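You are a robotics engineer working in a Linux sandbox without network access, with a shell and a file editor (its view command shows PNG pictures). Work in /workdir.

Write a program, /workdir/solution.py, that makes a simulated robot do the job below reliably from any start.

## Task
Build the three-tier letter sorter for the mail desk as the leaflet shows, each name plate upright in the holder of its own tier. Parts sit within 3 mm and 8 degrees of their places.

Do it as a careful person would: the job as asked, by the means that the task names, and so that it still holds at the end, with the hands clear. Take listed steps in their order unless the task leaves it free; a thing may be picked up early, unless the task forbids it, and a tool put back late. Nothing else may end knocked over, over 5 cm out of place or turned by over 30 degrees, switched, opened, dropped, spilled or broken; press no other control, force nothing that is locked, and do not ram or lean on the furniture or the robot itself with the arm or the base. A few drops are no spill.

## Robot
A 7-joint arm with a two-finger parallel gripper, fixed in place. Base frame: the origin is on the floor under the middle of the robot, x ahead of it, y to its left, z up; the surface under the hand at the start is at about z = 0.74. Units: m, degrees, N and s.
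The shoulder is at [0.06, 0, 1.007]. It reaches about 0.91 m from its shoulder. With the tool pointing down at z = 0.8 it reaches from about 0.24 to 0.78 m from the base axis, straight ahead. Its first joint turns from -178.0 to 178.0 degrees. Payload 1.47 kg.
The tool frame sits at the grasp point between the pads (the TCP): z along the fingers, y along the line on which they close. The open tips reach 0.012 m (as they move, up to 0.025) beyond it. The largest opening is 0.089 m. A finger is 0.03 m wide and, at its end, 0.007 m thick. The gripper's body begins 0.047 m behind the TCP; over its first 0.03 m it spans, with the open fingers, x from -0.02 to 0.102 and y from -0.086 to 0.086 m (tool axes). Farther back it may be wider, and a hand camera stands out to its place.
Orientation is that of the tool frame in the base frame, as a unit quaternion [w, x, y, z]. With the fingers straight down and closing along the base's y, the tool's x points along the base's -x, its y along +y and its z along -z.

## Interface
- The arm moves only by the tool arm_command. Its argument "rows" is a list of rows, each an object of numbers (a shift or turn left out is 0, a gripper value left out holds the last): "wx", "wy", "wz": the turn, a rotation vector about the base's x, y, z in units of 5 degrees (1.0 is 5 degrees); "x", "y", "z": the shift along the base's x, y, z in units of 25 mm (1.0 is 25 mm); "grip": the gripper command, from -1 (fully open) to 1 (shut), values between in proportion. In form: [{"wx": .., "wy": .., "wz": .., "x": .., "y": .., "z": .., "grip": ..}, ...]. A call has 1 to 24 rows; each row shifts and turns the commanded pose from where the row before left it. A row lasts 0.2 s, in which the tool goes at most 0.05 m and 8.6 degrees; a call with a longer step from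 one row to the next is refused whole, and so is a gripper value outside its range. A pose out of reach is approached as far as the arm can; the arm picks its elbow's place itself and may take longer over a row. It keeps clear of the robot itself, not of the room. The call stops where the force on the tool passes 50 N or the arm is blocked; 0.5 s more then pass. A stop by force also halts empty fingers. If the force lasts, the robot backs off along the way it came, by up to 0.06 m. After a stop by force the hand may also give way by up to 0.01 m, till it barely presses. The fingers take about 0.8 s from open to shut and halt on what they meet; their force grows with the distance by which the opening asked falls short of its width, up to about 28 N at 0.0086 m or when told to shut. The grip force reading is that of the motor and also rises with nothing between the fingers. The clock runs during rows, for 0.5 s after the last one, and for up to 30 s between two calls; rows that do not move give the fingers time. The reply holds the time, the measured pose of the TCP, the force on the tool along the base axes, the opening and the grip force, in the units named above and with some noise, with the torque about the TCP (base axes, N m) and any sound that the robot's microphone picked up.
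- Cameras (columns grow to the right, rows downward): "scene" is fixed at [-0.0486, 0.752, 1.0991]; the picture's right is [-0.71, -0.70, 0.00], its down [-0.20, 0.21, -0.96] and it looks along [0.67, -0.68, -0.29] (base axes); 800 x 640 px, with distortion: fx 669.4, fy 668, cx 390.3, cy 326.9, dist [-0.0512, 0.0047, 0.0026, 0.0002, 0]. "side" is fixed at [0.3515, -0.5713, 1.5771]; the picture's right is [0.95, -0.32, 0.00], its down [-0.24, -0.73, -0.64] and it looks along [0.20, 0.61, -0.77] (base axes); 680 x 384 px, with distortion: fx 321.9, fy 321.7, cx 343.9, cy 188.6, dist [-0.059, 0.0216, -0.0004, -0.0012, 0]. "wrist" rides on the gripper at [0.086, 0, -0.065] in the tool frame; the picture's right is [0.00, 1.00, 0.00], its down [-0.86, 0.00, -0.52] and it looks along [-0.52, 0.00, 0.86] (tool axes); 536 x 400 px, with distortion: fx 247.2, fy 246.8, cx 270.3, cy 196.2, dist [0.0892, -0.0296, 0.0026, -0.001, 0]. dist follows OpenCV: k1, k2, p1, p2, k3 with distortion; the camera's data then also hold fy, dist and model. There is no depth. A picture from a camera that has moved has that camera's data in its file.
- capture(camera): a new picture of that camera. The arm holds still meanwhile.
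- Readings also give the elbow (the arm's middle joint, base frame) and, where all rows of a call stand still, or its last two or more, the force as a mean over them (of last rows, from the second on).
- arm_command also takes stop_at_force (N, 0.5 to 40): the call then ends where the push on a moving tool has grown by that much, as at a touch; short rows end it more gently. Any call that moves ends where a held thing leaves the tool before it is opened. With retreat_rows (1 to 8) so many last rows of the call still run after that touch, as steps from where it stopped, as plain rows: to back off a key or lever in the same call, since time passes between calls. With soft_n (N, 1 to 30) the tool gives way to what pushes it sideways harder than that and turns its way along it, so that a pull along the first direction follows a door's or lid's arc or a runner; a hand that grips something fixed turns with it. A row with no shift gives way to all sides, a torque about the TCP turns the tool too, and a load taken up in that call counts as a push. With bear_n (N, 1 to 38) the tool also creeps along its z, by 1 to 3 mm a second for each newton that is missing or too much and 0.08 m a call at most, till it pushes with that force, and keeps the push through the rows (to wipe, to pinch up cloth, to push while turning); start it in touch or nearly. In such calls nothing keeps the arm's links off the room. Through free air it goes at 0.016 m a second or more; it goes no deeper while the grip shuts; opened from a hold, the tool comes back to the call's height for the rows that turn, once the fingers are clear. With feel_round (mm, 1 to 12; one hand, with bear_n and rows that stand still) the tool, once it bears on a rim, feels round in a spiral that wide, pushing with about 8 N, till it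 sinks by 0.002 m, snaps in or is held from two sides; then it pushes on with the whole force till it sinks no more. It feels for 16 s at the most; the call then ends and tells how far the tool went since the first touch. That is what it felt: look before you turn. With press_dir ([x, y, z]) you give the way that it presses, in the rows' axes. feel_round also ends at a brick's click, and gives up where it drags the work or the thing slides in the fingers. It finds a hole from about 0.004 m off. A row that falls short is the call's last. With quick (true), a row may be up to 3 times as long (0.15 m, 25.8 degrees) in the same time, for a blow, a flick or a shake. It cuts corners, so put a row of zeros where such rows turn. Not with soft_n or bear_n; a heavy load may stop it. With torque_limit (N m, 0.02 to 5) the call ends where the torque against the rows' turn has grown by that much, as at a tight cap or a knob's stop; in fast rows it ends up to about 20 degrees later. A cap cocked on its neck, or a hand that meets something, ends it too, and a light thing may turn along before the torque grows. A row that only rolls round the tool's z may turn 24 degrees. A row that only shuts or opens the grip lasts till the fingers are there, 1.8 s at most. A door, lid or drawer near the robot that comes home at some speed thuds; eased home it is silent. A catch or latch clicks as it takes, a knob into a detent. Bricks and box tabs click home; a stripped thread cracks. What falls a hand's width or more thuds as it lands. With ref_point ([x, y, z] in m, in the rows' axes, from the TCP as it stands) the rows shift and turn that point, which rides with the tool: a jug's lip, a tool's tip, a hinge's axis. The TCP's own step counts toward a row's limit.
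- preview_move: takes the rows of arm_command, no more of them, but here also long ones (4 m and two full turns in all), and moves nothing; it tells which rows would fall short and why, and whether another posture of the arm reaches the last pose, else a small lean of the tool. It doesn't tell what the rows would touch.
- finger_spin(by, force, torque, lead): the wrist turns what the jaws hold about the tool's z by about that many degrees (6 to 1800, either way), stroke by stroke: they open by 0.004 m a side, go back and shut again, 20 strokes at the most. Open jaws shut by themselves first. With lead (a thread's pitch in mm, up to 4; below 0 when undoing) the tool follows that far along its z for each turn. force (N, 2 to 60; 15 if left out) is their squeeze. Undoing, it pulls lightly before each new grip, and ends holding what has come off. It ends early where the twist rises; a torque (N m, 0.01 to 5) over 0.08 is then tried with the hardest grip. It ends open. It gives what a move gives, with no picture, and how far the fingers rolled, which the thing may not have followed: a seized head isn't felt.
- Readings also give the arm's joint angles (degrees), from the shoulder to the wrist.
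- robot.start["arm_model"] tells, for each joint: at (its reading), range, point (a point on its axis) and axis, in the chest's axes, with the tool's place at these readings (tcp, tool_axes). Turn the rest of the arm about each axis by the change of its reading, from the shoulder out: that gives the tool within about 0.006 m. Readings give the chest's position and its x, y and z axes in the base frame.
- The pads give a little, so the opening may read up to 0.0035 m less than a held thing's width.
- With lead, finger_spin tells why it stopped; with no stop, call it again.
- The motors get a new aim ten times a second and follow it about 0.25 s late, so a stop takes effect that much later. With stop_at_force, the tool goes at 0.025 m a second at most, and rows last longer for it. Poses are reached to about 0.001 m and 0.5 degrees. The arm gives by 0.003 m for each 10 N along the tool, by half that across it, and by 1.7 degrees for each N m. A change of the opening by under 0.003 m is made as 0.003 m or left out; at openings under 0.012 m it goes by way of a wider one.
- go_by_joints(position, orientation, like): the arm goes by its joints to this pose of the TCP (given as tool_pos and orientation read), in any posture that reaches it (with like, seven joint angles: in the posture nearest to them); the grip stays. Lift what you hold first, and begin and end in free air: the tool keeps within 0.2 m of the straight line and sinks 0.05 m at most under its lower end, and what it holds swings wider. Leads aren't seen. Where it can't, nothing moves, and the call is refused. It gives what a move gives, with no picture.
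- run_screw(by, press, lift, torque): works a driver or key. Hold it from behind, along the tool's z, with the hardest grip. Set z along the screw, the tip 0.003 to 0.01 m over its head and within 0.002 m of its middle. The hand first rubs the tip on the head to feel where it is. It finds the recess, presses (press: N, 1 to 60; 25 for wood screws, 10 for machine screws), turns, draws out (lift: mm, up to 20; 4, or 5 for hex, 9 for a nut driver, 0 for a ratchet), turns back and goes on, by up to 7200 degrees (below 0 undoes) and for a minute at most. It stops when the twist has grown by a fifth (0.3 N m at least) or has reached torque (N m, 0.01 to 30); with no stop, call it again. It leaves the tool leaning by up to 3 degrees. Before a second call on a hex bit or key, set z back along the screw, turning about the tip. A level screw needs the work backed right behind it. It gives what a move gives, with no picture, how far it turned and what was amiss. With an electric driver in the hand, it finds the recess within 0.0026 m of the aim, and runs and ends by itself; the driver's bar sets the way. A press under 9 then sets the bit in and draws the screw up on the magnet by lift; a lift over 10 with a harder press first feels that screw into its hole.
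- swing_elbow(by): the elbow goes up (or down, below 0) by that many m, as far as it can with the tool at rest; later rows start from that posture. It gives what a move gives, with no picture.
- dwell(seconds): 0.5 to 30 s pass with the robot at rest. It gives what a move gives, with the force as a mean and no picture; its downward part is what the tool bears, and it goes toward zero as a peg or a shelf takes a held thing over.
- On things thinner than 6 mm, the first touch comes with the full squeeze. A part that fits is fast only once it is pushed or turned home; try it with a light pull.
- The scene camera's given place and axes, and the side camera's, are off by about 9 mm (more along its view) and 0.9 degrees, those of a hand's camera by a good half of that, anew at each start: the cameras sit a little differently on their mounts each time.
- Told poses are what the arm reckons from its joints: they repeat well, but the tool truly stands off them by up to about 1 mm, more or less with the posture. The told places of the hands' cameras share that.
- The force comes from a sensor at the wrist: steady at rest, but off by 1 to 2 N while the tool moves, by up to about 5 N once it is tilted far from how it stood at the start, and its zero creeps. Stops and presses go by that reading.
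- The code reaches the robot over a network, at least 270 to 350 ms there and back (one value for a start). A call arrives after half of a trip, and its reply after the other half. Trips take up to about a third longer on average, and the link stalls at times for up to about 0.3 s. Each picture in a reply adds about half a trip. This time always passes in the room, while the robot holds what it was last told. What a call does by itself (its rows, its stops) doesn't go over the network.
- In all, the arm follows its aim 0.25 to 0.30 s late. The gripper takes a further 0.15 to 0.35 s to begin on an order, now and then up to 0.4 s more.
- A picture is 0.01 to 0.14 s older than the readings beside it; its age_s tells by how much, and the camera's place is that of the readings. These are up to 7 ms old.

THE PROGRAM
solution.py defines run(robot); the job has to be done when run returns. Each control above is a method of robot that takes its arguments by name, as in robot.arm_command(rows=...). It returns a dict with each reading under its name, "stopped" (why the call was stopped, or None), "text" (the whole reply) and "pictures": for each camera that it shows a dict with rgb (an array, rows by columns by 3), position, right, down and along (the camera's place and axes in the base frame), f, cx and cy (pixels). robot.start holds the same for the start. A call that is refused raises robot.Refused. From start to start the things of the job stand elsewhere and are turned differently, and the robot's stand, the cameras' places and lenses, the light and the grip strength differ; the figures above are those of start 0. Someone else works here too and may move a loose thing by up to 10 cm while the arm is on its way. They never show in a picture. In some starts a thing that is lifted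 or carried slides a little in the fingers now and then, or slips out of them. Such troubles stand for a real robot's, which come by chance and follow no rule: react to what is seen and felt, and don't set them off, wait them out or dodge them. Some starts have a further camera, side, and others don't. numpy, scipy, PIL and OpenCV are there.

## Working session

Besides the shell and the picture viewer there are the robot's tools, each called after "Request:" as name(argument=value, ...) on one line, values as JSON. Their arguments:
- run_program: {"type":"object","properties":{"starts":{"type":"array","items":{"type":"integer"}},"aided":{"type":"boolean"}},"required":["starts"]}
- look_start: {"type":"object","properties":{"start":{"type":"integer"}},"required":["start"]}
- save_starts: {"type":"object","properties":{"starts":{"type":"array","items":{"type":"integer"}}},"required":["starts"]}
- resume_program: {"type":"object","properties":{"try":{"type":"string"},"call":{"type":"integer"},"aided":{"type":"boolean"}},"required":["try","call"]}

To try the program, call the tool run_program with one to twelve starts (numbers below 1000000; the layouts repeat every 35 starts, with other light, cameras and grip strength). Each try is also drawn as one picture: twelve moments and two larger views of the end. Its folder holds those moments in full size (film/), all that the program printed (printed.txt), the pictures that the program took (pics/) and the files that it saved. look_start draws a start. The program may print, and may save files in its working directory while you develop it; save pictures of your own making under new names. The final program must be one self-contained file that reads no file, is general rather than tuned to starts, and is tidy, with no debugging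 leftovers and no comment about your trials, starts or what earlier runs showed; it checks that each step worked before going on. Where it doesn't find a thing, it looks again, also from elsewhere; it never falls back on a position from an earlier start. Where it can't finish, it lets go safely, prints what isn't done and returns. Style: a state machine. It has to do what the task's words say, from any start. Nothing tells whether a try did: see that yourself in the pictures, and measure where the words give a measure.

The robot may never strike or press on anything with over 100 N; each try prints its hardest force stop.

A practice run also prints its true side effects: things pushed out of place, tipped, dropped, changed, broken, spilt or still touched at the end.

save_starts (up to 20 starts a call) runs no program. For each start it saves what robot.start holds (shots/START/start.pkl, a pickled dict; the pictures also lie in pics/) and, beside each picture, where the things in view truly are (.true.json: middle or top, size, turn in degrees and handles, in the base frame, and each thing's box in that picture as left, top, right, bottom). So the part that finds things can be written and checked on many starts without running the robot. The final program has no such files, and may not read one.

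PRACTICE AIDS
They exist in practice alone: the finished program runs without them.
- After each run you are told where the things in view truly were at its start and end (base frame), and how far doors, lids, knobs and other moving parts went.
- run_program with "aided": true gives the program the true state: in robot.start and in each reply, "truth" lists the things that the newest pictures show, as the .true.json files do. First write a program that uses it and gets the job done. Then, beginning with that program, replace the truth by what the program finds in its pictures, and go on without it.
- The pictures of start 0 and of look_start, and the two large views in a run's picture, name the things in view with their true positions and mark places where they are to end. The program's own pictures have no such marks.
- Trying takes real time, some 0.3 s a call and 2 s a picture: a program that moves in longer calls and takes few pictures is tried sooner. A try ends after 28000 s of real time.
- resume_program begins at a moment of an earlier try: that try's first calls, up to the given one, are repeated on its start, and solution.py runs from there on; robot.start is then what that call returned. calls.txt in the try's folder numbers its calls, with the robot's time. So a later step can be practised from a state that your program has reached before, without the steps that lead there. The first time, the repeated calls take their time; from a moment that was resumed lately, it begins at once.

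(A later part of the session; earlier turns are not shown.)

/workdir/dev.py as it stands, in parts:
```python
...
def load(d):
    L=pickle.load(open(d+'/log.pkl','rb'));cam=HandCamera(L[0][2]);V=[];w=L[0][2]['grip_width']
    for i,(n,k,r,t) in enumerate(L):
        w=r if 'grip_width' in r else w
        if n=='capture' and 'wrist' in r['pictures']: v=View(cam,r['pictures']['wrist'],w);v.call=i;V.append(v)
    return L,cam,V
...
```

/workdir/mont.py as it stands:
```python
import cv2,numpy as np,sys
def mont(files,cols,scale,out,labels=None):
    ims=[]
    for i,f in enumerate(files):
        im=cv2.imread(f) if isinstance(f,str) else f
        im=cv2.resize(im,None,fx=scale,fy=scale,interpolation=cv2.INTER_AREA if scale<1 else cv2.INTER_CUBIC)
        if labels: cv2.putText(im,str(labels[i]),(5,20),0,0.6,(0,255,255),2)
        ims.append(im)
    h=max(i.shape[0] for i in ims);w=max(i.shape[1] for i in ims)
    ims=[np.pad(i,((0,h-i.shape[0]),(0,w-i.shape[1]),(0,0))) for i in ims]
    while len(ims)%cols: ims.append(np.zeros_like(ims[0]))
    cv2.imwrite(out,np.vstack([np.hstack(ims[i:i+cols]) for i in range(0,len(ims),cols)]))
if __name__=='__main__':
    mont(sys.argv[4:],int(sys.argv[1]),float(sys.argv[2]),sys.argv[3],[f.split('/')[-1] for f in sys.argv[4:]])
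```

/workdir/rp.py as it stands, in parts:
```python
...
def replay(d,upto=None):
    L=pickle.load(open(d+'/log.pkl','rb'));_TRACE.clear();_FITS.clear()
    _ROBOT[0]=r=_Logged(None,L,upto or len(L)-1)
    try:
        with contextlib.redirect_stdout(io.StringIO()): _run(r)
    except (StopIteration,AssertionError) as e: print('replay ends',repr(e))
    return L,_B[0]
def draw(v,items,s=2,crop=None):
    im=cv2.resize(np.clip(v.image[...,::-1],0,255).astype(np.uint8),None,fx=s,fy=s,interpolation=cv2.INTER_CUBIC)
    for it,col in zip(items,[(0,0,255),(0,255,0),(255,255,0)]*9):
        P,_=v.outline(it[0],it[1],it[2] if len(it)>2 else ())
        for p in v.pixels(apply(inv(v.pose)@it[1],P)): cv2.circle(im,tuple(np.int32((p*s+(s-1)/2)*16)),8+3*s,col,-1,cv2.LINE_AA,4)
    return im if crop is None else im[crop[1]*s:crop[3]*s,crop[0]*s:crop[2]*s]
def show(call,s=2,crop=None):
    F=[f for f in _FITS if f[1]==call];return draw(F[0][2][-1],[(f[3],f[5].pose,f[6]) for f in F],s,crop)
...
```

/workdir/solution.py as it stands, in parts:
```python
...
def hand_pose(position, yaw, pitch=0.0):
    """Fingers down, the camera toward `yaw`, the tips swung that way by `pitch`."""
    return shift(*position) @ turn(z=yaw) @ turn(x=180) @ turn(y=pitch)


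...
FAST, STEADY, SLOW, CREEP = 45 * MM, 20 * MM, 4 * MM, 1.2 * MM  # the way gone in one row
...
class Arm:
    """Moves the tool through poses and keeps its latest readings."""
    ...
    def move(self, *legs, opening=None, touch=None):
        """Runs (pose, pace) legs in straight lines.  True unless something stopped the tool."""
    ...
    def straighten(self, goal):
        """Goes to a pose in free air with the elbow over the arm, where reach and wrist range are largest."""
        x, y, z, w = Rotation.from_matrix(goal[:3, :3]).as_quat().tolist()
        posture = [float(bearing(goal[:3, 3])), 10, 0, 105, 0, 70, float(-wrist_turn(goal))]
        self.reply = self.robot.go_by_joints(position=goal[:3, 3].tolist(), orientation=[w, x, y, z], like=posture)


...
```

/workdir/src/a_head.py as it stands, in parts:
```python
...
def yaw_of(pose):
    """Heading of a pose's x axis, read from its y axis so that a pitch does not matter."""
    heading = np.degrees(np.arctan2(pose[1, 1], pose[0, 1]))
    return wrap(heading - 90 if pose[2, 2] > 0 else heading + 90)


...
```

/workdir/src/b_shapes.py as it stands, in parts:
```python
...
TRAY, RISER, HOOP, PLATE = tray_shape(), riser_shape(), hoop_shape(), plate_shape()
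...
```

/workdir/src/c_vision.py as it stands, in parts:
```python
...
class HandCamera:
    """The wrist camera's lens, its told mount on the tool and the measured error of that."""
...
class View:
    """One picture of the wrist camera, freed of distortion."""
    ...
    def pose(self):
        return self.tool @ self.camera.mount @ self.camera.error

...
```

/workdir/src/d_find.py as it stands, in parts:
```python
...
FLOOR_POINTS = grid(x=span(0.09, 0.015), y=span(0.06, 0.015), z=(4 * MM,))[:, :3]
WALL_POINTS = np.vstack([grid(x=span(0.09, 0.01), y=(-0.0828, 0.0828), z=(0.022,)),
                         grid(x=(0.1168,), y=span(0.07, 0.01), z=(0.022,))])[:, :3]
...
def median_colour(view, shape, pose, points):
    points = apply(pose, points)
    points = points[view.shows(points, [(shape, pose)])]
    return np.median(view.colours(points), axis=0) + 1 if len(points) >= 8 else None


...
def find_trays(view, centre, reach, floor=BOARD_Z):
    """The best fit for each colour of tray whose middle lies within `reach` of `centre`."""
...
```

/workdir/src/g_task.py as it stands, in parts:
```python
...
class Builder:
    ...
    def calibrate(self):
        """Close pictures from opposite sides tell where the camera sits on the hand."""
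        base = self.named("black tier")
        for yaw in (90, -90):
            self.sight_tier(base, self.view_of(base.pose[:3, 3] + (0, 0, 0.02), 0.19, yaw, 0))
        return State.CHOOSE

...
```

Request:
run_program(starts=[48,60,68,35,64,55])

```text
start 48: the program ran to its end; ended at 442 s after 182 calls; force stops 0; side effects: none; picture: runs/016_start48/film.png
truly, at the start (base frame, m): black letter tier middle [0.351, 0.177, 0.76], turned 93.0 degrees; blue letter tier middle [0.427, 0.414, 0.768], turned -90.0 degrees; tier riser middle [0.355, 0.588, 0.786], turned -90.0 degrees; tier riser middle [0.41, 0.588, 0.786], turned -90.0 degrees; tier riser middle [0.465, 0.588, 0.786], turned -90.0 degrees; tier riser middle [0.52, 0.588, 0.786], turned -90.0 degrees; carrying hoop middle [0.258, 0.41, 0.781], turned 0.0 degrees; red name plate middle [0.258, 0.578, 0.763], turned -90.0 degrees; yellow name plate middle [0.303, 0.578, 0.763], turned -90.0 degrees; white letter tier middle [0.405, -0.074, 0.768], turned 2.0 degrees; tier riser middle [0.355, -0.248, 0.786], turned -90.0 degrees; tier riser middle [0.41, -0.248, 0.786], turned -90.0 degrees; tier riser middle [0.465, -0.248, 0.786], turned -90.0 degrees; tier riser middle [0.52, -0.248, 0.786], turned -90.0 degrees; carrying hoop middle [0.258, -0.07, 0.781], turned 0.0 degrees; green name plate middle [0.275, -0.238, 0.763], turned -90.0 degrees
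truly, at the end (base frame, m): black letter tier middle [0.352, 0.177, 0.76], turned 93.0 degrees; blue letter tier middle [0.353, 0.178, 0.84], turned 93.0 degrees; tier riser middle [0.268, 0.079, 0.8], turned -87.0 degrees; tier riser middle [0.257, 0.266, 0.8], turned -56.0 degrees; tier riser middle [0.438, 0.089, 0.8], turned -59.0 degrees; tier riser middle [0.426, 0.276, 0.8], turned -117.0 degrees; carrying hoop middle [0.258, 0.41, 0.781], turned 0.0 degrees; red name plate middle [0.472, 0.184, 0.759], turned 93.0 degrees; yellow name plate middle [0.473, 0.185, 0.839], turned -87.0 degrees; white letter tier middle [0.45, -0.112, 0.768], turned 3.0 degrees; tier riser middle [0.269, 0.078, 0.88], turned -27.0 degrees; tier riser middle [0.258, 0.266, 0.88], turned 4.0 degrees; tier riser middle [0.438, 0.089, 0.88], turned -27.0 degrees; tier riser middle [0.427, 0.276, 0.88], turned -27.0 degrees; carrying hoop middle [0.258, -0.07, 0.781], turned 0.0 degrees; green name plate middle [0.275, -0.238, 0.763], turned -90.0 degrees
Stopped: no white tier was found. Not done: white tier onto the blue tier and all that follows it.

start 60: the program ran to its end; ended at 607 s after 251 calls; force stops 0; side effects: none; picture: runs/016_start60/film.png
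truly, at the start (base frame, m): black letter tier middle [0.479, 0.067, 0.76], turned 85.0 degrees; blue letter tier middle [0.577, 0.314, 0.768], turned -90.0 degrees; tier riser middle [0.505, 0.488, 0.786], turned -90.0 degrees; tier riser middle [0.56, 0.488, 0.786], turned -90.0 degrees; tier riser middle [0.615, 0.488, 0.786], turned -90.0 degrees; tier riser middle [0.67, 0.488, 0.786], turned -90.0 degrees; carrying hoop middle [0.408, 0.31, 0.781], turned 0.0 degrees; red name plate middle [0.408, 0.478, 0.763], turned -90.0 degrees; yellow name plate middle [0.453, 0.478, 0.763], turned -90.0 degrees; white letter tier middle [0.577, -0.174, 0.768], turned -90.0 degrees; tier riser middle [0.505, -0.348, 0.786], turned -90.0 degrees; tier riser middle [0.56, -0.348, 0.786], turned -90.0 degrees; tier riser middle [0.615, -0.348, 0.786], turned -90.0 degrees; tier riser middle [0.67, -0.348, 0.786], turned -90.0 degrees; carrying hoop middle [0.408, -0.17, 0.781], turned 0.0 degrees; green name plate middle [0.425, -0.338, 0.763], turned -90.0 degrees
truly, at the end (base frame, m): black letter tier middle [0.48, 0.068, 0.76], turned 85.0 degrees; blue letter tier middle [0.481, 0.067, 0.84], turned 85.0 degrees; tier riser middle [0.382, -0.018, 0.8], turned -126.0 degrees; tier riser middle [0.399, 0.169, 0.8], turned -95.0 degrees; tier riser middle [0.551, -0.033, 0.8], turned -125.0 degrees; tier riser middle [0.568, 0.154, 0.8], turned -95.0 degrees; carrying hoop middle [0.485, 0.162, 0.955], turned -95.0 degrees; red name plate middle [0.6, 0.057, 0.759], turned 85.0 degrees; yellow name plate middle [0.6, 0.057, 0.839], turned -95.0 degrees; white letter tier middle [0.481, 0.068, 0.92], turned 85.0 degrees; tier riser middle [0.383, -0.018, 0.88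], turned -65.0 degrees; tier riser middle [0.4, 0.169, 0.88], turned -35.0 degrees; tier riser middle [0.552, -0.033, 0.88], turned -95.0 degrees; tier riser middle [0.569, 0.154, 0.88], turned -35.0 degrees; carrying hoop middle [0.468, -0.026, 0.955], turned 85.0 degrees; green name plate middle [0.601, 0.058, 0.919], turned 85.0 degrees
The letter sorter is built.

start 68: the program ran to its end; ended at 87 s after 30 calls; force stops 0; side effects: sorter plate0 is still touched; picture: runs/016_start68/film.png
truly, at the start (base frame, m): black letter tier middle [0.506, 0.117, 0.76], turned 93.0 degrees; blue letter tier middle [0.559, 0.367, 0.768], turned 89.0 degrees; tier riser middle [0.455, 0.538, 0.786], turned -90.0 degrees; tier riser middle [0.51, 0.538, 0.786], turned -90.0 degrees; tier riser middle [0.565, 0.538, 0.786], turned -90.0 degrees; tier riser middle [0.62, 0.538, 0.786], turned -90.0 degrees; carrying hoop middle [0.358, 0.36, 0.781], turned 0.0 degrees; red name plate middle [0.358, 0.528, 0.763], turned -90.0 degrees; yellow name plate middle [0.403, 0.528, 0.763], turned -90.0 degrees; white letter tier middle [0.531, -0.138, 0.768], turned -94.0 degrees; tier riser middle [0.446, -0.306, 0.786], turned -94.0 degrees; tier riser middle [0.501, -0.31, 0.786], turned -94.0 degrees; tier riser middle [0.556, -0.314, 0.786], turned -94.0 degrees; tier riser middle [0.611, -0.318, 0.786], turned -94.0 degrees; carrying hoop middle [0.363, -0.121, 0.781], turned -4.0 degrees; green name plate middle [0.367, -0.29, 0.763], turned -94.0 degrees
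truly, at the end (base frame, m): black letter tier middle [0.506, 0.117, 0.76], turned 93.0 degrees; blue letter tier middle [0.559, 0.367, 0.768], turned 89.0 degrees; tier riser middle [0.455, 0.538, 0.786], turned -90.0 degrees; tier riser middle [0.51, 0.538, 0.786], turned -90.0 degrees; tier riser middle [0.565, 0.538, 0.786], turned -90.0 degrees; tier riser middle [0.62, 0.538, 0.786], turned -90.0 degrees; carrying hoop middle [0.358, 0.36, 0.781], turned 0.0 degrees; red name plate middle [0.598, 0.12, 0.783], turned 93.0 degrees; yellow name plate middle [0.403, 0.528, 0.763], turned -90.0 degrees; white letter tier middle [0.531, -0.138, 0.768], turned -94.0 degrees; tier riser middle [0.446, -0.306, 0.786], turned -94.0 degrees; tier riser middle [0.501, -0.31, 0.786], turned -94.0 degrees; tier riser middle [0.556, -0.314, 0.786], turned -94.0 degrees; tier riser middle [0.611, -0.318, 0.786], turned -94.0 degrees; carrying hoop middle [0.363, -0.121, 0.781], turned -4.0 degrees; green name plate middle [0.367, -0.29, 0.763], turned -94.0 degrees
Stopped: the black tier has moved. Not done: red plate onto the black tier and all that follows it.

start 35: the program ran to its end; ended at 233 s after 96 calls; force stops 0; side effects: none; picture: runs/016_start35/film.png
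truly, at the start (base frame, m): black letter tier middle [0.586, 0.065, 0.76], turned -92.0 degrees; blue letter tier middle [0.573, 0.315, 0.768], turned 91.0 degrees; tier riser middle [0.505, 0.488, 0.786], turned -90.0 degrees; tier riser middle [0.56, 0.488, 0.786], turned -90.0 degrees; tier riser middle [0.615, 0.488, 0.786], turned -90.0 degrees; tier riser middle [0.67, 0.488, 0.786], turned -90.0 degrees; carrying hoop middle [0.408, 0.31, 0.781], turned 0.0 degrees; red name plate middle [0.408, 0.478, 0.763], turned -90.0 degrees; yellow name plate middle [0.453, 0.478, 0.763], turned -90.0 degrees; white letter tier middle [0.577, -0.174, 0.768], turned -90.0 degrees; tier riser middle [0.505, -0.348, 0.786], turned -90.0 degrees; tier riser middle [0.56, -0.348, 0.786], turned -90.0 degrees; tier riser middle [0.615, -0.348, 0.786], turned -90.0 degrees; tier riser middle [0.67, -0.348, 0.786], turned -90.0 degrees; carrying hoop middle [0.408, -0.17, 0.781], turned 0.0 degrees; green name plate middle [0.425, -0.338, 0.763], turned -90.0 degrees
truly, at the end (base frame, m): black letter tier middle [0.586, 0.065, 0.76], turned -91.0 degrees; blue letter tier middle [0.573, 0.315, 0.768], turned 91.0 degrees; tier riser middle [0.679, 0.157, 0.8], turned -61.0 degrees; tier riser middle [0.674, -0.032, 0.8], turned 178.0 degrees; tier riser middle [0.509, 0.16, 0.8], turned -92.0 degrees; tier riser middle [0.504, -0.028, 0.8], turned -122.0 degrees; carrying hoop middle [0.408, 0.31, 0.781], turned 0.0 degrees; red name plate middle [0.466, 0.067, 0.759], turned -91.0 degrees; yellow name plate middle [0.453, 0.478, 0.763], turned -90.0 degrees; white letter tier middle [0.577, -0.174, 0.768], turned -90.0 degrees; tier riser middle [0.505, -0.348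, 0.786], turned -90.0 degrees; tier riser middle [0.56, -0.348, 0.786], turned -90.0 degrees; tier riser middle [0.615, -0.348, 0.786], turned -90.0 degrees; tier riser middle [0.67, -0.348, 0.786], turned -90.0 degrees; carrying hoop middle [0.408, -0.17, 0.781], turned 0.0 degrees; green name plate middle [0.425, -0.338, 0.763], turned -90.0 degrees
Stopped: the fingers did not get round the blue tier. Not done: blue tier onto the black tier and all that follows it.

start 64: the program ran to its end; ended at 132 s after 48 calls; force stops 0; side effects: sorter plate0 is still touched; picture: runs/016_start64/film.png
truly, at the start (base frame, m): black letter tier middle [0.564, 0.005, 0.76], turned -90.0 degrees; blue letter tier middle [0.577, 0.264, 0.768], turned -90.0 degrees; tier riser middle [0.505, 0.438, 0.786], turned -90.0 degrees; tier riser middle [0.56, 0.438, 0.786], turned -90.0 degrees; tier riser middle [0.615, 0.438, 0.786], turned -90.0 degrees; tier riser middle [0.67, 0.438, 0.786], turned -90.0 degrees; carrying hoop middle [0.408, 0.26, 0.781], turned 0.0 degrees; red name plate middle [0.408, 0.428, 0.763], turned -90.0 degrees; yellow name plate middle [0.453, 0.428, 0.763], turned -90.0 degrees; white letter tier middle [0.577, -0.224, 0.768], turned -90.0 degrees; tier riser middle [0.505, -0.398, 0.786], turned -90.0 degrees; tier riser middle [0.56, -0.398, 0.786], turned -90.0 degrees; tier riser middle [0.615, -0.398, 0.786], turned -90.0 degrees; tier riser middle [0.67, -0.398, 0.786], turned -90.0 degrees; carrying hoop middle [0.408, -0.22, 0.781], turned 0.0 degrees; green name plate middle [0.425, -0.388, 0.763], turned -90.0 degrees
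truly, at the end (base frame, m): black letter tier middle [0.564, 0.005, 0.76], turned -90.0 degrees; blue letter tier middle [0.611, 0.262, 0.768], turned -88.0 degrees; tier riser middle [0.505, 0.438, 0.786], turned -90.0 degrees; tier riser middle [0.56, 0.438, 0.786], turned -90.0 degrees; tier riser middle [0.615, 0.438, 0.786], turned -90.0 degrees; tier riser middle [0.67, 0.438, 0.786], turned -90.0 degrees; carrying hoop middle [0.408, 0.26, 0.781], turned 0.0 degrees; red name plate middle [0.678, 0.263, 0.787], turned -90.0 degrees; yellow name plate middle [0.453, 0.428, 0.763], turned -90.0 degrees; white letter tier middle [0.577, -0.224, 0.768], turned -90.0 degrees; tier riser middle [0.505, -0.398, 0.786], turned -90.0 degrees; tier riser middle [0.56, -0.398, 0.786], turned -90.0 degrees; tier riser middle [0.615, -0.398, 0.786], turned -90.0 degrees; tier riser middle [0.67, -0.398, 0.786], turned -90.0 degrees; carrying hoop middle [0.408, -0.22, 0.781], turned 0.0 degrees; green name plate middle [0.425, -0.388, 0.763], turned -90.0 degrees
Stopped: the black tier has moved. Not done: red plate onto the black tier and all that follows it.

start 55: the program ran to its end; ended at 561 s after 240 calls; force stops 0; side effects: none; picture: runs/016_start55/film.png
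truly, at the start (base frame, m): black letter tier middle [0.378, 0.12, 0.76], turned -89.0 degrees; blue letter tier middle [0.427, 0.364, 0.768], turned -90.0 degrees; tier riser middle [0.355, 0.538, 0.786], turned -90.0 degrees; tier riser middle [0.41, 0.538, 0.786], turned -90.0 degrees; tier riser middle [0.465, 0.538, 0.786], turned -90.0 degrees; tier riser middle [0.52, 0.538, 0.786], turned -90.0 degrees; carrying hoop middle [0.258, 0.36, 0.781], turned 0.0 degrees; red name plate middle [0.258, 0.528, 0.763], turned -90.0 degrees; yellow name plate middle [0.303, 0.528, 0.763], turned -90.0 degrees; white letter tier middle [0.43, -0.135, 0.768], turned -90.0 degrees; tier riser middle [0.358, -0.309, 0.786], turned -90.0 degrees; tier riser middle [0.413, -0.309, 0.786], turned -90.0 degrees; tier riser middle [0.468, -0.309, 0.786], turned -90.0 degrees; tier riser middle [0.523, -0.309, 0.786], turned -90.0 degrees; carrying hoop middle [0.261, -0.13, 0.781], turned 0.0 degrees; green name plate middle [0.278, -0.298, 0.763], turned -90.0 degrees
truly, at the end (base frame, m): black letter tier middle [0.379, 0.12, 0.76], turned -89.0 degrees; blue letter tier middle [0.38, 0.12, 0.84], turned -89.0 degrees; tier riser middle [0.467, 0.217, 0.8], turned -58.0 degrees; tier riser middle [0.472, 0.028, 0.8], turned -58.0 degrees; tier riser middle [0.297, 0.212, 0.8], turned -88.0 degrees; tier riser middle [0.302, 0.024, 0.8], turned 152.0 degrees; carrying hoop middle [0.388, 0.026, 0.955], turned -88.0 degrees; red name plate middle [0.259, 0.117, 0.759], turned -89.0 degrees; yellow name plate middle [0.26, 0.117, 0.839], turned -88.0 degrees; white letter tier middle [0.38, 0.12, 0.92], turned -88.0 degrees; tier riser middle [0.468, 0.216, 0.88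], turned -29.0 degrees; tier riser middle [0.473, 0.029, 0.88], turned -29.0 degrees; tier riser middle [0.298, 0.212, 0.88], turned -28.0 degrees; tier riser middle [0.303, 0.024, 0.88], turned -57.0 degrees; carrying hoop middle [0.382, 0.214, 0.955], turned 92.0 degrees; green name plate middle [0.26, 0.116, 0.919], turned 92.0 degrees
The letter sorter is built.
```

```bash
cd /workdir; for s in 64 68; do echo == $s; cut -c1-170 runs/016_start$s/trace.txt; done
```

```text
== 64
SURVEY red plate onto the black tier [after call 0]
  #1 arm_c 4 t 1.6 [ 352.5 -336.6 1129. ] F [-0.1, -0.5, -0.4] w 88.7 j3 -2.9 
  #2 go_by 0 t 4.8 [ 500.5  300.2 1129.8] F [0.0, 0.0, 0.0] w 88.7 j3 4.1 
  #3 arm_c 2 t 6.1 [ 499.4  299.7 1130. ] F [0.1, 0.3, 0.1] w 88.7 j3 4.2 
  #4 capture
  #5 arm_c 10 t 11.3 [ 519.7   60.  1130.4] F [0.0, -0.2, -0.2] w 88.7 j3 -12.8 
  #6 capture
  #7 arm_c 10 t 16.5 [ 500.4 -180.3 1129.5] F [0.1, 0.1, 0.0] w 88.7 j3 -29.8 
  #8 capture
TAKE_STOCK red plate onto the black tier [after call 8]
  #9 arm_c 10 t 21.6 [ 575.  -255.4  969.5] F [0.1, 0.1, 0.1] w 88.7 j3 -41.9 
  #10 capture
  #11 arm_c 20 t 27.1 [ 552.6 -296.   970. ] F [0.0, -0.1, -0.1] w 88.7 j3 -67.0 
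  #12 capture
    sight_tier n=426 s=0.88 d [-2.1 -1.7  0.5  0.   0.5 -0. ] at [ 579.9 -221.6  748.4] 0.1
    sight_tier n=418 s=0.87 d [-0.2 -0.9 -0.1  0.2 -0.1  0. ] at [ 582.2 -225.5  747.9] -0.1
  #13 arm_c 20 t 36.0 [576.8 301.3 967.5] F [0.0, -0.2, 0.4] w 88.7 j3 -56.3 
  #14 capture
  #15 arm_c 20 t 41.5 [551.4 339.6 969.8] F [0.0, -0.2, 0.1] w 88.7 j3 -29.6 
  #16 capture
    sight_tier n=422 s=0.84 d [-0.   0.3  0.2  0.1  0.1  0. ] at [582.9 264.1 747.4] -0.1
    sight_tier n=406 s=0.82 d [-0.3 -0.5  0.3 -0.  -0.   0. ] at [582.5 263.5 747.6] -0.1
CALIBRATE red plate onto the black tier [after call 16]
  #17 arm_c 7 t 48.1 [582.8 274.5 858.5] F [0.1, -0.1, 0.1] w 88.7 j3 -32.6 
  #18 capture
    sight_tier n=367 s=0.53 d [-0.  -0.8  6.6  0.1  0.1 -0. ] at [583.3 263.7 747.6] 179.9
  #19 arm_c 24 t 54.5 [583.3 253.9 858.8] F [0.1, 0.0, 0.1] w 88.7 j3 -61.0 
  #20 arm_c 5 t 56.4 [583.5 251.  858.3] F [0.2, -0.2, 0.0] w 88.7 j3 -63.5 
  #21 capture
    sight_tier n=366 s=0.53 d [ 1.2 -0.8  6.4 -0.1 -0.   0. ] at [582.1 263.7 747.4] 179.9
CHOOSE red plate onto the black tier [after call 21]
INSPECT red plate onto the black tier [after call 21]
  #22 arm_c 24 t 63.5 [406.7 429.3 840.6] F [-0.2, 0.2, 0.0] w 20.3 j3 -32.4 
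  #23 arm_c 1 t 64.6 [406.7 429.2 840.4] F [-0.4, 0.1, 0.0] w 20.3 j3 -32.4 
  #24 capture
    refit n=60 s=0.90 d [-0.2 -1.9 -0.4  0.  -0.   0.1] at [409.1 428.2 762.6] 89.7
GRASP red plate onto the black tier [after call 24]
  #25 arm_c 9 t 68.1 [409.5 428.4 790.3] F [-0.1, 0.1, 0.0] w 20.3 j3 -30.5 
  #26 arm_c 1 t 69.6 [409.7 428.1 790.2] F [0.1, -0.2, -0.2] w 2.9 j3 -30.2 
  #27 arm_c 4 t 71.3 [409.8 428.3 815.5] F [-0.1, -0.1, -0.2] w 2.9 j3 -31.3 
AIM red plate onto the black tier [after call 27]
  #28 arm_c 15 t 75.3 [678.  262.8 811.8] F [-0.1, -0.1, 0.0] w 2.9 j3 -29.3 
  #29 capture
    aim n=55 s=0.81 d [-0.2  0.7 -0.1  0.  -0.1 -0. ] at [678.8 262.6 784.3] 89.8
    refit n=45 s=0.57 d [ 0.3  0.1 -0.3 -0.  -0.1 -0.1] at [583.  262.9 740.7] 179.8
INSERT red plate onto the black tier [after call 29]
  #30 arm_c 7 t 78.2 [707.5 263.5 806. ] F [-6.9, -1.7, 10.6] w 2.9 j3 -27.4 
  #31 arm_c 3 t 79.8 [710.6 263.5 804.6] F [-4.6, -1.0, 16.9] w 2.9 j3 -27.4 
  #32 arm_c 3 t 81.3 [710.4 263.6 804.5] F [-3.9, -0.6, 23.4] w 2.9 j3 -30.1 
  #33 arm_c 3 t 83.0 [711.  263.7 804.5] F [-1.1, -0.1, 29.7] w 2.9 j3 -29.9 
  #34 arm_c 24 t 88.7 [714.7 264.  803.4] F [2.2, -0.3, 35.0] w 2.9 j3 -29.6 
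  #35 arm_c 17 t 93.5 [716.5 265.6 804.9] F [-4.7, -0.5, 5.0] w 2.9 j3 -28.9 stopped in row 17: the arm was blocked (hand on something outside); th
  #36 arm_c 1 t 94.6 [716.3 265.3 805. ] F [-1.8, 1.5, 2.0] w 2.9 j3 -28.8 
  #37 arm_c 24 t 100.3 [718.5 263.8 804.2] F [-3.8, 0.0, 8.6] w 2.9 j3 -28.6 
  #38 arm_c 19 t 105.0 [720.5 264.  803.4] F [-1.1, -0.4, 13.3] w 2.9 j3 -28.4 
  #39 arm_c 1 t 106.2 [719.8 264.1 803.9] F [-2.0, -0.2, 11.9] w 2.9 j3 -28.4 
  #40 arm_c 24 t 111.9 [723.  264.2 802.1] F [1.0, 0.3, 15.9] w 2.9 j3 -28.0 
  #41 arm_c 15 t 115.8 [724.  264.1 801.4] F [3.3, -0.3, 19.5] w 2.9 j3 -27.9 
  #42 arm_c 1 t 116.9 [724.  264.2 801.6] F [2.3, -1.0, 17.7] w 2.9 j3 -27.8 
  #43 arm_c 24 t 122.6 [727.2 264.  798.3] F [5.1, -0.7, 20.5] w 3.2 j3 -27.2 
  #44 arm_c 7 t 125.0 [727.  264.1 796.4] F [7.3, -0.3, 19.2] w 3.2 j3 -27.1 
  #45 arm_c 1 t 126.0 [722.6 263.6 787.3] F [2.7, 0.6, 10.1] w 3.2 j3 -26.9 
  #46 arm_c 6 t 128.3 [717.6 264.3 800.3] F [0.0, -0.4, -0.3] w 2.9 j3 -29.4 
AIM red plate onto the black tier [after call 46]
  #47 arm_c 9 t 131.0 [678.4 262.4 811. ] F [-0.1, 0.0, -0.1] w 2.9 j3 -29.8 
  #48 capture
    aim n=55 s=0.69 d [-0.  -0.1  0.   0.  -0.  -0. ] at [679.  262.3 783.5] 90.0
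    refit n=40 s=0.21 d [-0.2  0.7 -0.  -0.   0.   0.7] at [583.2 262.2 740.7] -179.5
GIVE_UP red plate onto the black tier [after call 48]
== 68
SURVEY red plate onto the black tier [after call 0]
  #1 arm_c 3 t 1.4 [ 253.5  284.5 1130.6] F [0.2, -0.4, 0.2] w 88.7 j3 0.0 
  #2 go_by 0 t 5.2 [ 500.4  300.  1129.7] F [0.3, -0.1, 0.3] w 88.7 j3 4.3 
  #3 arm_c 2 t 6.5 [ 500.   300.2 1130.7] F [0.0, -0.2, 0.1] w 88.7 j3 4.6 
  #4 capture
  #5 arm_c 10 t 11.5 [ 519.7   59.9 1129.1] F [-0.3, 0.1, 0.1] w 88.7 j3 -12.5 
  #6 capture
  #7 arm_c 10 t 16.5 [ 500.1 -180.2 1130.1] F [-0.4, 0.0, 0.1] w 88.7 j3 -31.4 
  #8 capture
TAKE_STOCK red plate onto the black tier [after call 8]
  #9 arm_c 10 t 21.5 [ 524.9 -176.8  970.6] F [0.2, -0.2, -0.1] w 88.7 j3 -44.4 
  #10 capture
  #11 arm_c 20 t 26.9 [ 507.5 -218.9  970.4] F [0.0, 0.1, 0.4] w 88.7 j3 -36.1 
  #12 capture
    sight_tier n=419 s=0.81 d [ 4.2 -0.4  0.1 -0.1  0.1  0. ] at [ 537.6 -143.7  748.7] -4.6
    sight_tier n=398 s=0.82 d [ 0.4  0.3 -0.1 -0.   0.   0. ] at [ 536.6 -138.7  748.6] -4.3
  #13 arm_c 21 t 35.9 [550.3 409.  970.7] F [0.0, 0.1, 0.1] w 88.7 j3 -6.5 
  #14 capture
  #15 arm_c 20 t 41.3 [520.7 443.  969.4] F [0.1, -0.5, 0.3] w 88.7 j3 20.0 
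  #16 capture
    sight_tier n=446 s=0.69 d [ 0.3  0.1  0.9  0.1  0.2 -0. ] at [555.1 367.  748.8] 178.6
    sight_tier n=434 s=0.71 d [ 0.2  0.8 -0.   0.1  0.1  0. ] at [554.8 366.2 748.3] 178.6
CALIBRATE red plate onto the black tier [after call 16]
  #17 arm_c 12 t 49.2 [500.6 128.  855.5] F [-0.2, -0.3, 0.2] w 88.7 j3 9.7 
  #18 capture
    sight_tier n=362 s=0.74 d [-0.2 -0.3  1.5  0.   0.2  0. ] at [502.1 116.9 740.5] -177.1
  #19 arm_c 24 t 55.5 [502.7 107.1 857.7] F [0.1, 0.0, 0.1] w 88.7 j3 -0.5 
  #20 arm_c 5 t 57.4 [503.3 104.4 858.6] F [0.1, -0.3, 0.2] w 88.7 j3 -1.8 
  #21 capture
    sight_tier n=368 s=0.69 d [ 0.3  0.  -0.1  0.   0.1  0. ] at [501.9 116.8 739.8] -177.1
CHOOSE red plate onto the black tier [after call 21]
INSPECT red plate onto the black tier [after call 21]
  #22 arm_c 24 t 64.6 [415.7 360.2 846.5] F [-0.3, -0.1, 0.0] w 19.5 j3 19.1 
  #23 arm_c 17 t 68.8 [358.4 526.7 839. ] F [-0.1, -0.1, -0.2] w 19.5 j3 30.9 
  #24 capture
    refit n=58 s=0.68 d [ 0.3  0.6 -0.3 -0.  -0.  -0.1] at [358.8 528.1 762.3] 90.2
GRASP red plate onto the black tier [after call 24]
  #25 arm_c 9 t 72.2 [359.2 525.4 789. ] F [-0.3, -0.4, 0.5] w 19.5 j3 28.2 
  #26 arm_c 1 t 73.9 [359.4 525.3 789.3] F [-0.1, -0.2, 0.6] w 2.8 j3 28.2 
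  #27 arm_c 4 t 75.6 [359.1 525.3 814.5] F [-0.2, -0.3, 0.1] w 2.8 j3 29.6 
AIM red plate onto the black tier [after call 27]
  #28 arm_c 24 t 81.3 [497.3 292.2 862. ] F [-0.1, -0.4, 0.0] w 2.8 j3 6.5 
  #29 arm_c 20 t 86.2 [598.4 122.7 809.7] F [-0.1, -0.1, 0.1] w 2.8 j3 -9.6 
  #30 capture
    aim n=46 s=0.71 d [-0.1 -0.  -0.1  0.  -0.1 -0. ] at [598.6 120.1 782.7] -86.8
    refit n=191 s=0.49 d [ 0.6 -0.1  0.2  0.   0.   0.1] at [501.5 116.9 740.1] -177.0
GIVE_UP red plate onto the black tier [after call 30]
```

```bash
cd /workdir; tail -12 runs/016_start35/trace.txt | cut -c1-190; tail -12 runs/016_start48/trace.txt | cut -c1-190
```

```text
VERIFY riser onto the black tier [after call 91]
  #92 capture
    refit n=83 s=0.79 d [ 0.3 -0.4  0.   0.   0.   0. ] at [503.3 -27.8 800.3] -1.3
CHOOSE blue tier onto the black tier [after call 92]
INSPECT blue tier onto the black tier [after call 92]
  #93 arm_c 24 t 226.3 [538.4 216.6 862.4] F [0.5, 0.1, 0.3] w 25.7 j3 -123.7 
  #94 arm_c 19 t 230.7 [568.4 394.2 844.8] F [0.2, 0.1, 0.1] w 25.7 j3 -88.9 
  #95 capture
    refit n=198 s=0.78 d [-0.2 -0.6  0.2  0.3 -0.1 -0.1] at [567.8 315.2 748.4] -179.4
GRASP blue tier onto the black tier [after call 95]
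  #96 arm_c 10 t 232.8 [568.7 395.4 834.7] F [-0.1, 0.3, 0.3] w 25.7 j3 -88.2 
GIVE_UP blue tier onto the black tier [after call 96]
  #178 arm_c 1 t 433.3 [427.2 275.9 898.8] F [0.5, 0.9, 0.2] w 34.8 j3 92.9 
  #179 arm_c 4 t 435.0 [427.9 276.2 949.2] F [1.0, 1.1, 0.0] w 34.8 j3 84.8 
VERIFY riser onto the blue tier [after call 179]
  #180 capture
    refit n=82 s=0.75 d [-0.   0.8 -0.4 -0.  -0.  -0. ] at [427.2 276.1 880.1] -176.5
CHOOSE white tier onto the blue tier [after call 180]
INSPECT white tier onto the blue tier [after call 180]
  #181 arm_c 23 t 441.1 [319.  -71.4 833.2] F [0.7, 0.6, 0.1] w 25.5 j3 35.5 
  #182 capture
    refit n=156 s=0.14 d [ 0.6 -0.3 -0.3 -0.2  0.1  0.4] at [405.4 -68.1 747.9] 92.5
SEARCH white tier onto the blue tier [after call 182]
GIVE_UP white tier onto the blue tier [after call 182]
```

```bash
cd /workdir; cat > t6.py <<'E'
from rp import *
L=pickle.load(open('runs/016_start64/log.pkl','rb'))
cam=HandCamera(L[0][2]);ims=[]
for n,c in((4,(.5,.3)),(6,(.52,.06)),(8,(.5,-.18))):
    v=View(cam,L[n][2]['pictures']['wrist'],L[n-1][2]);F=find_trays(v,c,.25)
    for k,r in F.items(): print(n,k,r.pose[:3,3],round(yaw_of(r.pose)),round(r.support,2),r.count,[median_colour(v,TRAY,r.pose,p) for p in(FLOOR_POINTS,WALL_POINTS)])
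    ims.append(draw(v,[(TRAY,r.pose) for r in F.values()],1))
replay('runs/016_start68',30);ims.append(show(30,1))
mont(ims,2,1,'v/a.png',['4','6','8','68:30'])
E
python t6.py
```

```text
4 blue [0.58 0.27 0.75] 0 0.73 438 [array([ 82.44,  95.92, 130.57], dtype=float32), array([25.39, 41.73, 73.02], dtype=float32)]
4 black [0.58 0.27 0.75] 180 0.61 441 [array([ 82.51,  95.79, 130.66], dtype=float32), array([63.63, 68.15, 93.4 ], dtype=float32)]
6 black [0.57 0.01 0.74] -1 0.68 438 [array([62.15, 57.36, 53.16], dtype=float32), array([20.47, 18.11, 17.25], dtype=float32)]
6 blue [0.59 0.27 0.75] -1 0.75 453 [array([ 83.78,  95.01, 123.39], dtype=float32), array([25.47, 38.79, 66.45], dtype=float32)]
8 white [ 0.58 -0.22  0.75] 0 0.85 440 [array([221.63, 203.73, 183.19], dtype=float32), array([169.44, 153.11, 132.93], dtype=float32)]
8 black [0.57 0.01 0.74] -1 0.71 445 [array([105.32,  97.95,  90.32], dtype=float32), array([28.54, 24.71, 22.56], dtype=float32)]
```

View /workdir/v/a.png

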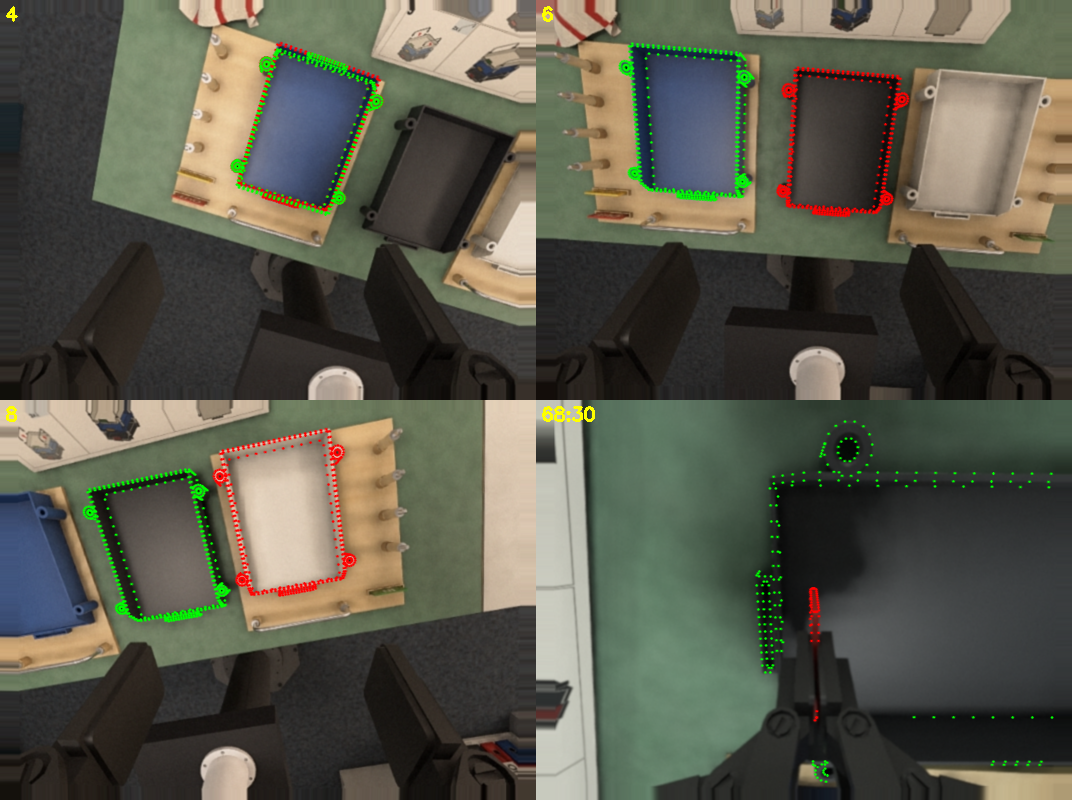

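```bash
cd /workdir; python - <<'E'
import pickle,numpy as np
L=pickle.load(open('runs/016_start35/log.pkl','rb'))
for n in (91,93,94,96): print(n,L[n][2]['joint angles'],L[n][2]['elbow'],L[n][2]['text'][:330].replace('\n',' | '))
print([ (j['range']) for j in L[0][2]['arm_model']['joints']] if 'joints' in L[0][2]['arm_model'] else L[0][2]['arm_model'])
for s in (35,48,55,60):
    L=pickle.load(open(f'runs/016_start{s}/log.pkl','rb'))
    J=np.array([l[2]['joint angles'] for l in L if 'joint angles' in l[2]]);print(s,J.min(0),J.max(0))
E
cat runs/016_start{35,48,55,60}/trace.txt | grep -E "^    (refit|aim)" | awk '{print $1,$2,$3}' | sed 's/[ns]=//g' | sort -k3 -n | head -40 | tr '\n' ';'
```

```text
91 [120.7, 12.7, -114.4, 152.3, 65.4, 7.0, -53.1] [0.079, 0.062, 1.298] t: 220.0 | tool_pos: [0.4961, -0.0268, 0.8673] | orientation: [0.003, 0.965, -0.013, 0.261] | ft_force: [0.0, 0.0, 0.3] | wrist_torque: [0.0, 0.02, 0.0] | grip_width: 0.0347 | gripper_force: 0.1 | joint angles: [120.7, 12.7, -114.4, 152.3, 65.4, 7.0, -53.1] | elbow: [0.079, 0.062, 1.298] | joints allow a turn about the tool's z of: [240.0, -150.0
93 [148.9, -28.9, -123.7, 113.5, -14.5, 49.7, -76.5] [0.2259, -0.0489, 1.249] t: 226.3 | tool_pos: [0.5384, 0.2166, 0.8624] | orientation: [-0.091, 0.588, 0.801, 0.063] | ft_force: [0.5, 0.1, 0.3] | wrist_torque: [-0.02, 0.05, 0.03] | grip_width: 0.0257 | gripper_force: 0.1 | joint angles: [148.9, -28.9, -123.7, 113.5, -14.5, 49.7, -76.5] | elbow: [0.2259, -0.0489, 1.249] | joints allow a turn about the tool's z of: [260.0
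94 [175.5, -80.3, -88.9, 73.8, -81.0, 93.7, -109.8] [0.352, 0.0292, 1.057] t: 230.7 | tool_pos: [0.5684, 0.3942, 0.8448] | orientation: [0.0, 0.004, 1.0, 0.0] | ft_force: [0.2, 0.1, 0.1] | wrist_torque: [-0.02, 0.03, 0.0] | grip_width: 0.0257 | gripper_force: 0.0 | joint angles: [175.5, -80.3, -88.9, 73.8, -81.0, 93.7, -109.8] | elbow: [0.352, 0.0292, 1.057] | out of reach, approached as far as the arm can: row 17 (row 
96 [175.5, -82.1, -88.2, 74.1, -82.9, 93.8, -110.1] [0.3531, 0.03, 1.0489] t: 232.8 | tool_pos: [0.5687, 0.3954, 0.8347] | orientation: [0.0, 0.0, 1.0, 0.0] | ft_force: [-0.1, 0.3, 0.3] | wrist_torque: [-0.04, -0.02, 0.01] | grip_width: 0.0257 | gripper_force: 0.0 | joint angles: [175.5, -82.1, -88.2, 74.1, -82.9, 93.8, -110.1] | elbow: [0.3531, 0.03, 1.0489] | out of reach, approached as far as the arm can: row 2 (row 
{'at': [92.67, -40.26, -65.09, 125.84, -36.98, 76.96, -136.34], 'range': [[-175.0, 175.0], [-116.0, 118.0], [-175.0, 175.0], [-3.0, 181.0], [-175.0, 175.0], [-95.0, 178.0], [-175.0, 175.0]], 'point': [[0.06, 0.0, 0.0], [0.06, 0.0, 0.0], [0.0688, -0.1891, 0.2236], [0.1156, -0.1701, 0.2379], [0.3993, 0.0362, 0.2207], [0.3993, 0.0362, 0.2207], [0.4542, 0.0886, 0.1237]], 'axis': [[0.0, 0.0, 1.0], [-0.9989, -0.0465, 0.0], [0.0301, -0.6455, 0.7632], [-0.4529, 0.6718, 0.5861], [0.7048, 0.6724, -0.2262], [-0.6903, 0.7235, 0.0001], [-0.0004, -0.0002, -1.0]], 'slides': [False, False, False, False, False, False, False], 'tcp': [0.4542, 0.0886, -0.0261], 'tool_axes': [[-1.0, 0.0002, 0.0004], [0.0002, 1.0, -0.0002], [-0.0004, -0.0002, -1.0]]}
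35 [  10.8  -82.1 -123.7   70.8  -82.9  -15.  -140.6] [175.5  58.9  -2.8 154.3  65.4  97.6  71.5]
48 [-158.3  -56.6  -68.8   64.8  -57.1    8.6 -159.7] [ 85.3  62.5 156.5 174.3  41.1  98.   94.2]
55 [-160.5  -57.7  -44.6   63.4  -66.4   33.3  -74.5] [ 33.1  70.3 151.6 175.3  45.8 103.4 137.3]
60 [ -22.7  -40.3  -63.5   71.2  -36.    -5.1 -138.1] [ 97.4  54.9  24.9 157.5  40.7  97.6 141.1]
refit 156 0.14;aim 54 0.60;aim 82 0.60;aim 65 0.63;aim 77 0.63;aim 77 0.64;aim 78 0.64;refit 206 0.64;aim 65 0.65;refit 148 0.65;aim 46 0.66;aim 75 0.66;aim 76 0.66;refit 105 0.66;refit 152 0.66;aim 76 0.67;aim 78 0.67;refit 110 0.67;refit 110 0.67;aim 62 0.68;aim 72 0.68;aim 77 0.68;aim 78 0.68;aim 80 0.68;refit 109 0.68;refit 183 0.68;refit 190 0.68;aim 60 0.69;refit 109 0.69;refit 110 0.69;refit 149 0.69;refit 234 0.69;refit 81 0.69;refit 82 0.69;refit 110 0.70;aim 69 0.71;aim 78 0.71;refit 107 0.71;refit 108 0.71;refit 109 0.71;
```

```bash
cd /workdir; cat exp_head.py | head -30; cat src/*.py > solution.py; cat >> solution.py <<'E'
def run(robot):
    a=Arm.__new__(Arm);a.robot=robot;a.reply=robot.start if 'joint angles' in robot.start else robot.dwell(seconds=.5)
    def p(t): print(t,a.reply['t'],a.reply['tool_pos'],a.reply['joint angles'],a.reply['elbow'],a.reply['text'].split('\n')[-1][:200])
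    p('start')
    a.reply=robot.swing_elbow(by=0.3);p('swing')
    a.move((hand_pose((.57,.39,.95),0),FAST));p('far')
    a.reply=robot.swing_elbow(by=0.3);p('swing')
    a.move((hand_pose((.4,-.3,.95),-100),FAST));p('other')
    a.reply=robot.swing_elbow(by=0.3);p('swing')
    a.move((hand_pose((.3,.1,.95),0),FAST));p('near')
    a.reply=robot.swing_elbow(by=0.3);p('swing')
    a.move((hand_pose((.35,.1,1.1),0),FAST));p('up')
    a.straighten(hand_pose((.35,.5,1.1),120));p('joints')
E
```

```text
import pickle
def setup(robot,d):
    L=pickle.load(open(f'/workdir/runs/{d}/log.pkl','rb'))
    class R:
        start=L[0][2]
        def __getattr__(s,n): return getattr(robot,n)
    a=Arm(R());a.reply=robot.start;return a
def say(a,tag,ref): print(tag,'t',a.reply['t'],np.round((a.pose-ref)[:3,3]*1e3,1),'ang',np.round(np.degrees(way_between(ref,a.pose)[3:]),1),'F',a.reply['ft_force'],(a.reply['stopped'] or '')[:230])
def wobble(a,z0,z1,r,dz,per,touch):
    P=a.pose;n=int(abs(z1-z0)/dz);legs=[]
    for i in range(1,n+1):
        k=r*min(1,i/2,(n-i)/2)
        legs.append((shift(k*np.cos(2*np.pi*i/per),k*np.sin(2*np.pi*i/per),z0+(z1-z0)*i/n-P[2,3])@P,SLOW))
    return a.move(*legs,touch=touch)
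def trials(robot,a,ref,depth,chamfer,todo):
    for ox,oy,mode in todo:
        e=shift(ox*MM,oy*MM,depth+0.002)@ref
        a.move((e,SLOW),(e,SLOW));o=np.round((a.pose-ref)[:2,3]*1e3,1);t0=a.reply['t'];z=ref[2,3]+depth
        if mode=='feel':
            a.rise((-2*MM-chamfer-1.5*MM,CREEP),touch=3)
            if a.reply['stopped']: a.reply=robot.arm_command(rows=[{'z':0}]*3,bear_n=5,feel_round=2)
            else: mode='free'
        else:
            wobble(a,z,z-chamfer-2*MM,mode*MM,0.3*MM,6,8)
        st=(a.reply['stopped'] or '')[8:50]
        print(o,mode,'->',np.round((a.pose-ref)[:3,3]*1e3-[0,0,depth*1e3],1),a.reply['ft_force'],round(a.reply['t']-t0,1),st)
        if a.pose[2,3]<z-chamfer-0.5*MM: ref[:2,3]=a.pose[:2,3]
        a.rise((z+0.004-a.pose[2,3],SLOW))
    print([(t['centre'],t['yaw'],t['tilt']) for t in robot.capture(camera='wrist')['truth'] if 'black' in t['name']])
```

Request:
resume_program(try="016_start35", call=91)

```text
start 35: the program ran to its end; ended at 243 s after 9 calls; force stops 0; side effects: none; picture: runs/017_start35/film.png
truly, at the start (base frame, m): black letter tier middle [0.586, 0.065, 0.76], turned -92.0 degrees; blue letter tier middle [0.573, 0.315, 0.768], turned 91.0 degrees; tier riser middle [0.505, 0.488, 0.786], turned -90.0 degrees; tier riser middle [0.56, 0.488, 0.786], turned -90.0 degrees; tier riser middle [0.615, 0.488, 0.786], turned -90.0 degrees; tier riser middle [0.67, 0.488, 0.786], turned -90.0 degrees; carrying hoop middle [0.408, 0.31, 0.781], turned 0.0 degrees; red name plate middle [0.408, 0.478, 0.763], turned -90.0 degrees; yellow name plate middle [0.453, 0.478, 0.763], turned -90.0 degrees; white letter tier middle [0.577, -0.174, 0.768], turned -90.0 degrees; tier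 riser middle [0.505, -0.348, 0.786], turned -90.0 degrees; tier riser middle [0.56, -0.348, 0.786], turned -90.0 degrees; tier riser middle [0.615, -0.348, 0.786], turned -90.0 degrees; tier riser middle [0.67, -0.348, 0.786], turned -90.0 degrees; carrying hoop middle [0.408, -0.17, 0.781], turned 0.0 degrees; green name plate middle [0.425, -0.338, 0.763], turned -90.0 degrees
truly, at the end (base frame, m): black letter tier middle [0.586, 0.065, 0.76], turned -91.0 degrees; blue letter tier middle [0.573, 0.315, 0.768], turned 91.0 degrees; tier riser middle [0.679, 0.157, 0.8], turned -61.0 degrees; tier riser middle [0.674, -0.032, 0.8], turned 178.0 degrees; tier riser middle [0.509, 0.16, 0.8], turned -92.0 degrees; tier riser middle [0.504, -0.028, 0.8], turned -122.0 degrees; carrying hoop middle [0.408, 0.31, 0.781], turned 0.0 degrees; red name plate middle [0.466, 0.067, 0.759], turned -91.0 degrees; yellow name plate middle [0.453, 0.478, 0.763], turned -90.0 degrees; white letter tier middle [0.577, -0.174, 0.768], turned -90.0 degrees; tier riser middle [0.505, -0.348, 0.786], turned -90.0 degrees; tier riser middle [0.56, -0.348, 0.786], turned -90.0 degrees; tier riser middle [0.615, -0.348, 0.786], turned -90.0 degrees; tier riser middle [0.67, -0.348, 0.786], turned -90.0 degrees; carrying hoop middle [0.408, -0.17, 0.781], turned 0.0 degrees; green name plate middle [0.425, -0.338, 0.763], turned -90.0 degrees
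start 220.0 [0.4962, -0.0267, 0.8672] [120.7, 12.7, -114.4, 152.3, 65.4, 7.0, -53.1] [0.0791, 0.0619, 1.298] chest axes: [[1.0, 0.0, 0.0], [0.0, 1.0, 0.0], [0.0, 0.0, 1.0]]
swing 221.6 [0.4962, -0.0265, 0.8669] [147.4, 7.9, -142.5, 155.3, 45.7, 1.5, -38.1] [0.0779, 0.026, 1.3031] chest axes: [[1.0, 0.0, 0.0], [0.0, 1.0, 0.0], [0.0, 0.0, 1.0]]
far 225.4 [0.571, 0.3886, 0.9514] [64.4, 43.9, -45.5, 67.8, 30.2, 79.8, 22.5] [0.1931, 0.1909, 1.1929] chest axes: [[1.0, 0.0, 0.0], [0.0, 1.0, 0.0], [0.0, 0.0, 1.0]]
swing 226.8 [0.5705, 0.3887, 0.9515] [53.6, 38.3, -25.6, 68.8, 16.1, 76.2, 29.2] [0.2079, 0.1631, 1.2068] chest axes: [[1.0, 0.0, 0.0], [0.0, 1.0, 0.0], [0.0, 0.0, 1.0]]
other 231.7 [0.3994, -0.2984, 0.9484] [33.3, -7.2, -72.6, 122.3, -7.7, 60.2, 64.6] [0.0701, -0.0529, 1.2999] chest axes: [[1.0, 0.0, 0.0], [0.0, 1.0, 0.0], [0.0, 0.0, 1.0]]
swing 232.8 [0.3994, -0.2985, 0.9485] [33.3, -7.2, -72.6, 122.3, -7.7, 60.2, 64.6] [0.0701, -0.0529, 1.2999] chest axes: [[1.0, 0.0, 0.0], [0.0, 1.0, 0.0], [0.0, 0.0, 1.0]]
near 236.9 [0.2998, 0.0992, 0.9492] [53.0, -48.2, -26.1, 155.1, -20.1, 71.2, 41.6] [-0.0342, -0.1631, 1.2371] chest axes: [[1.0, 0.0, 0.0], [0.0, 1.0, 0.0], [0.0, 0.0, 1.0]]
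swing 238.3 [0.2997, 0.0992, 0.9494] [34.1, -44.0, -10.3, 155.8, -7.6, 67.9, 29.5] [-0.0721, -0.101, 1.2541] chest axes: [[1.0, 0.0, 0.0], [0.0, 1.0, 0.0], [0.0, 0.0, 1.0]]
up 240.1 [0.3501, 0.0993, 1.1004] [33.7, -33.6, -10.1, 124.8, -5.8, 88.2, 25.4] [-0.0339, -0.074, 1.2799] chest axes: [[1.0, 0.0, 0.0], [0.0, 1.0, 0.0], [0.0, 0.0, 1.0]]
joints 242.8 [0.3504, 0.5004, 1.0992] [58.0, 23.3, 2.6, 64.5, -0.9, 92.4, -59.8] [0.145, 0.1401, 1.2549] chest axes: [[1.0, 0.0001, 0.0], [-0.0001, 1.0, 0.0], [0.0, 0.0, 1.0]]
```

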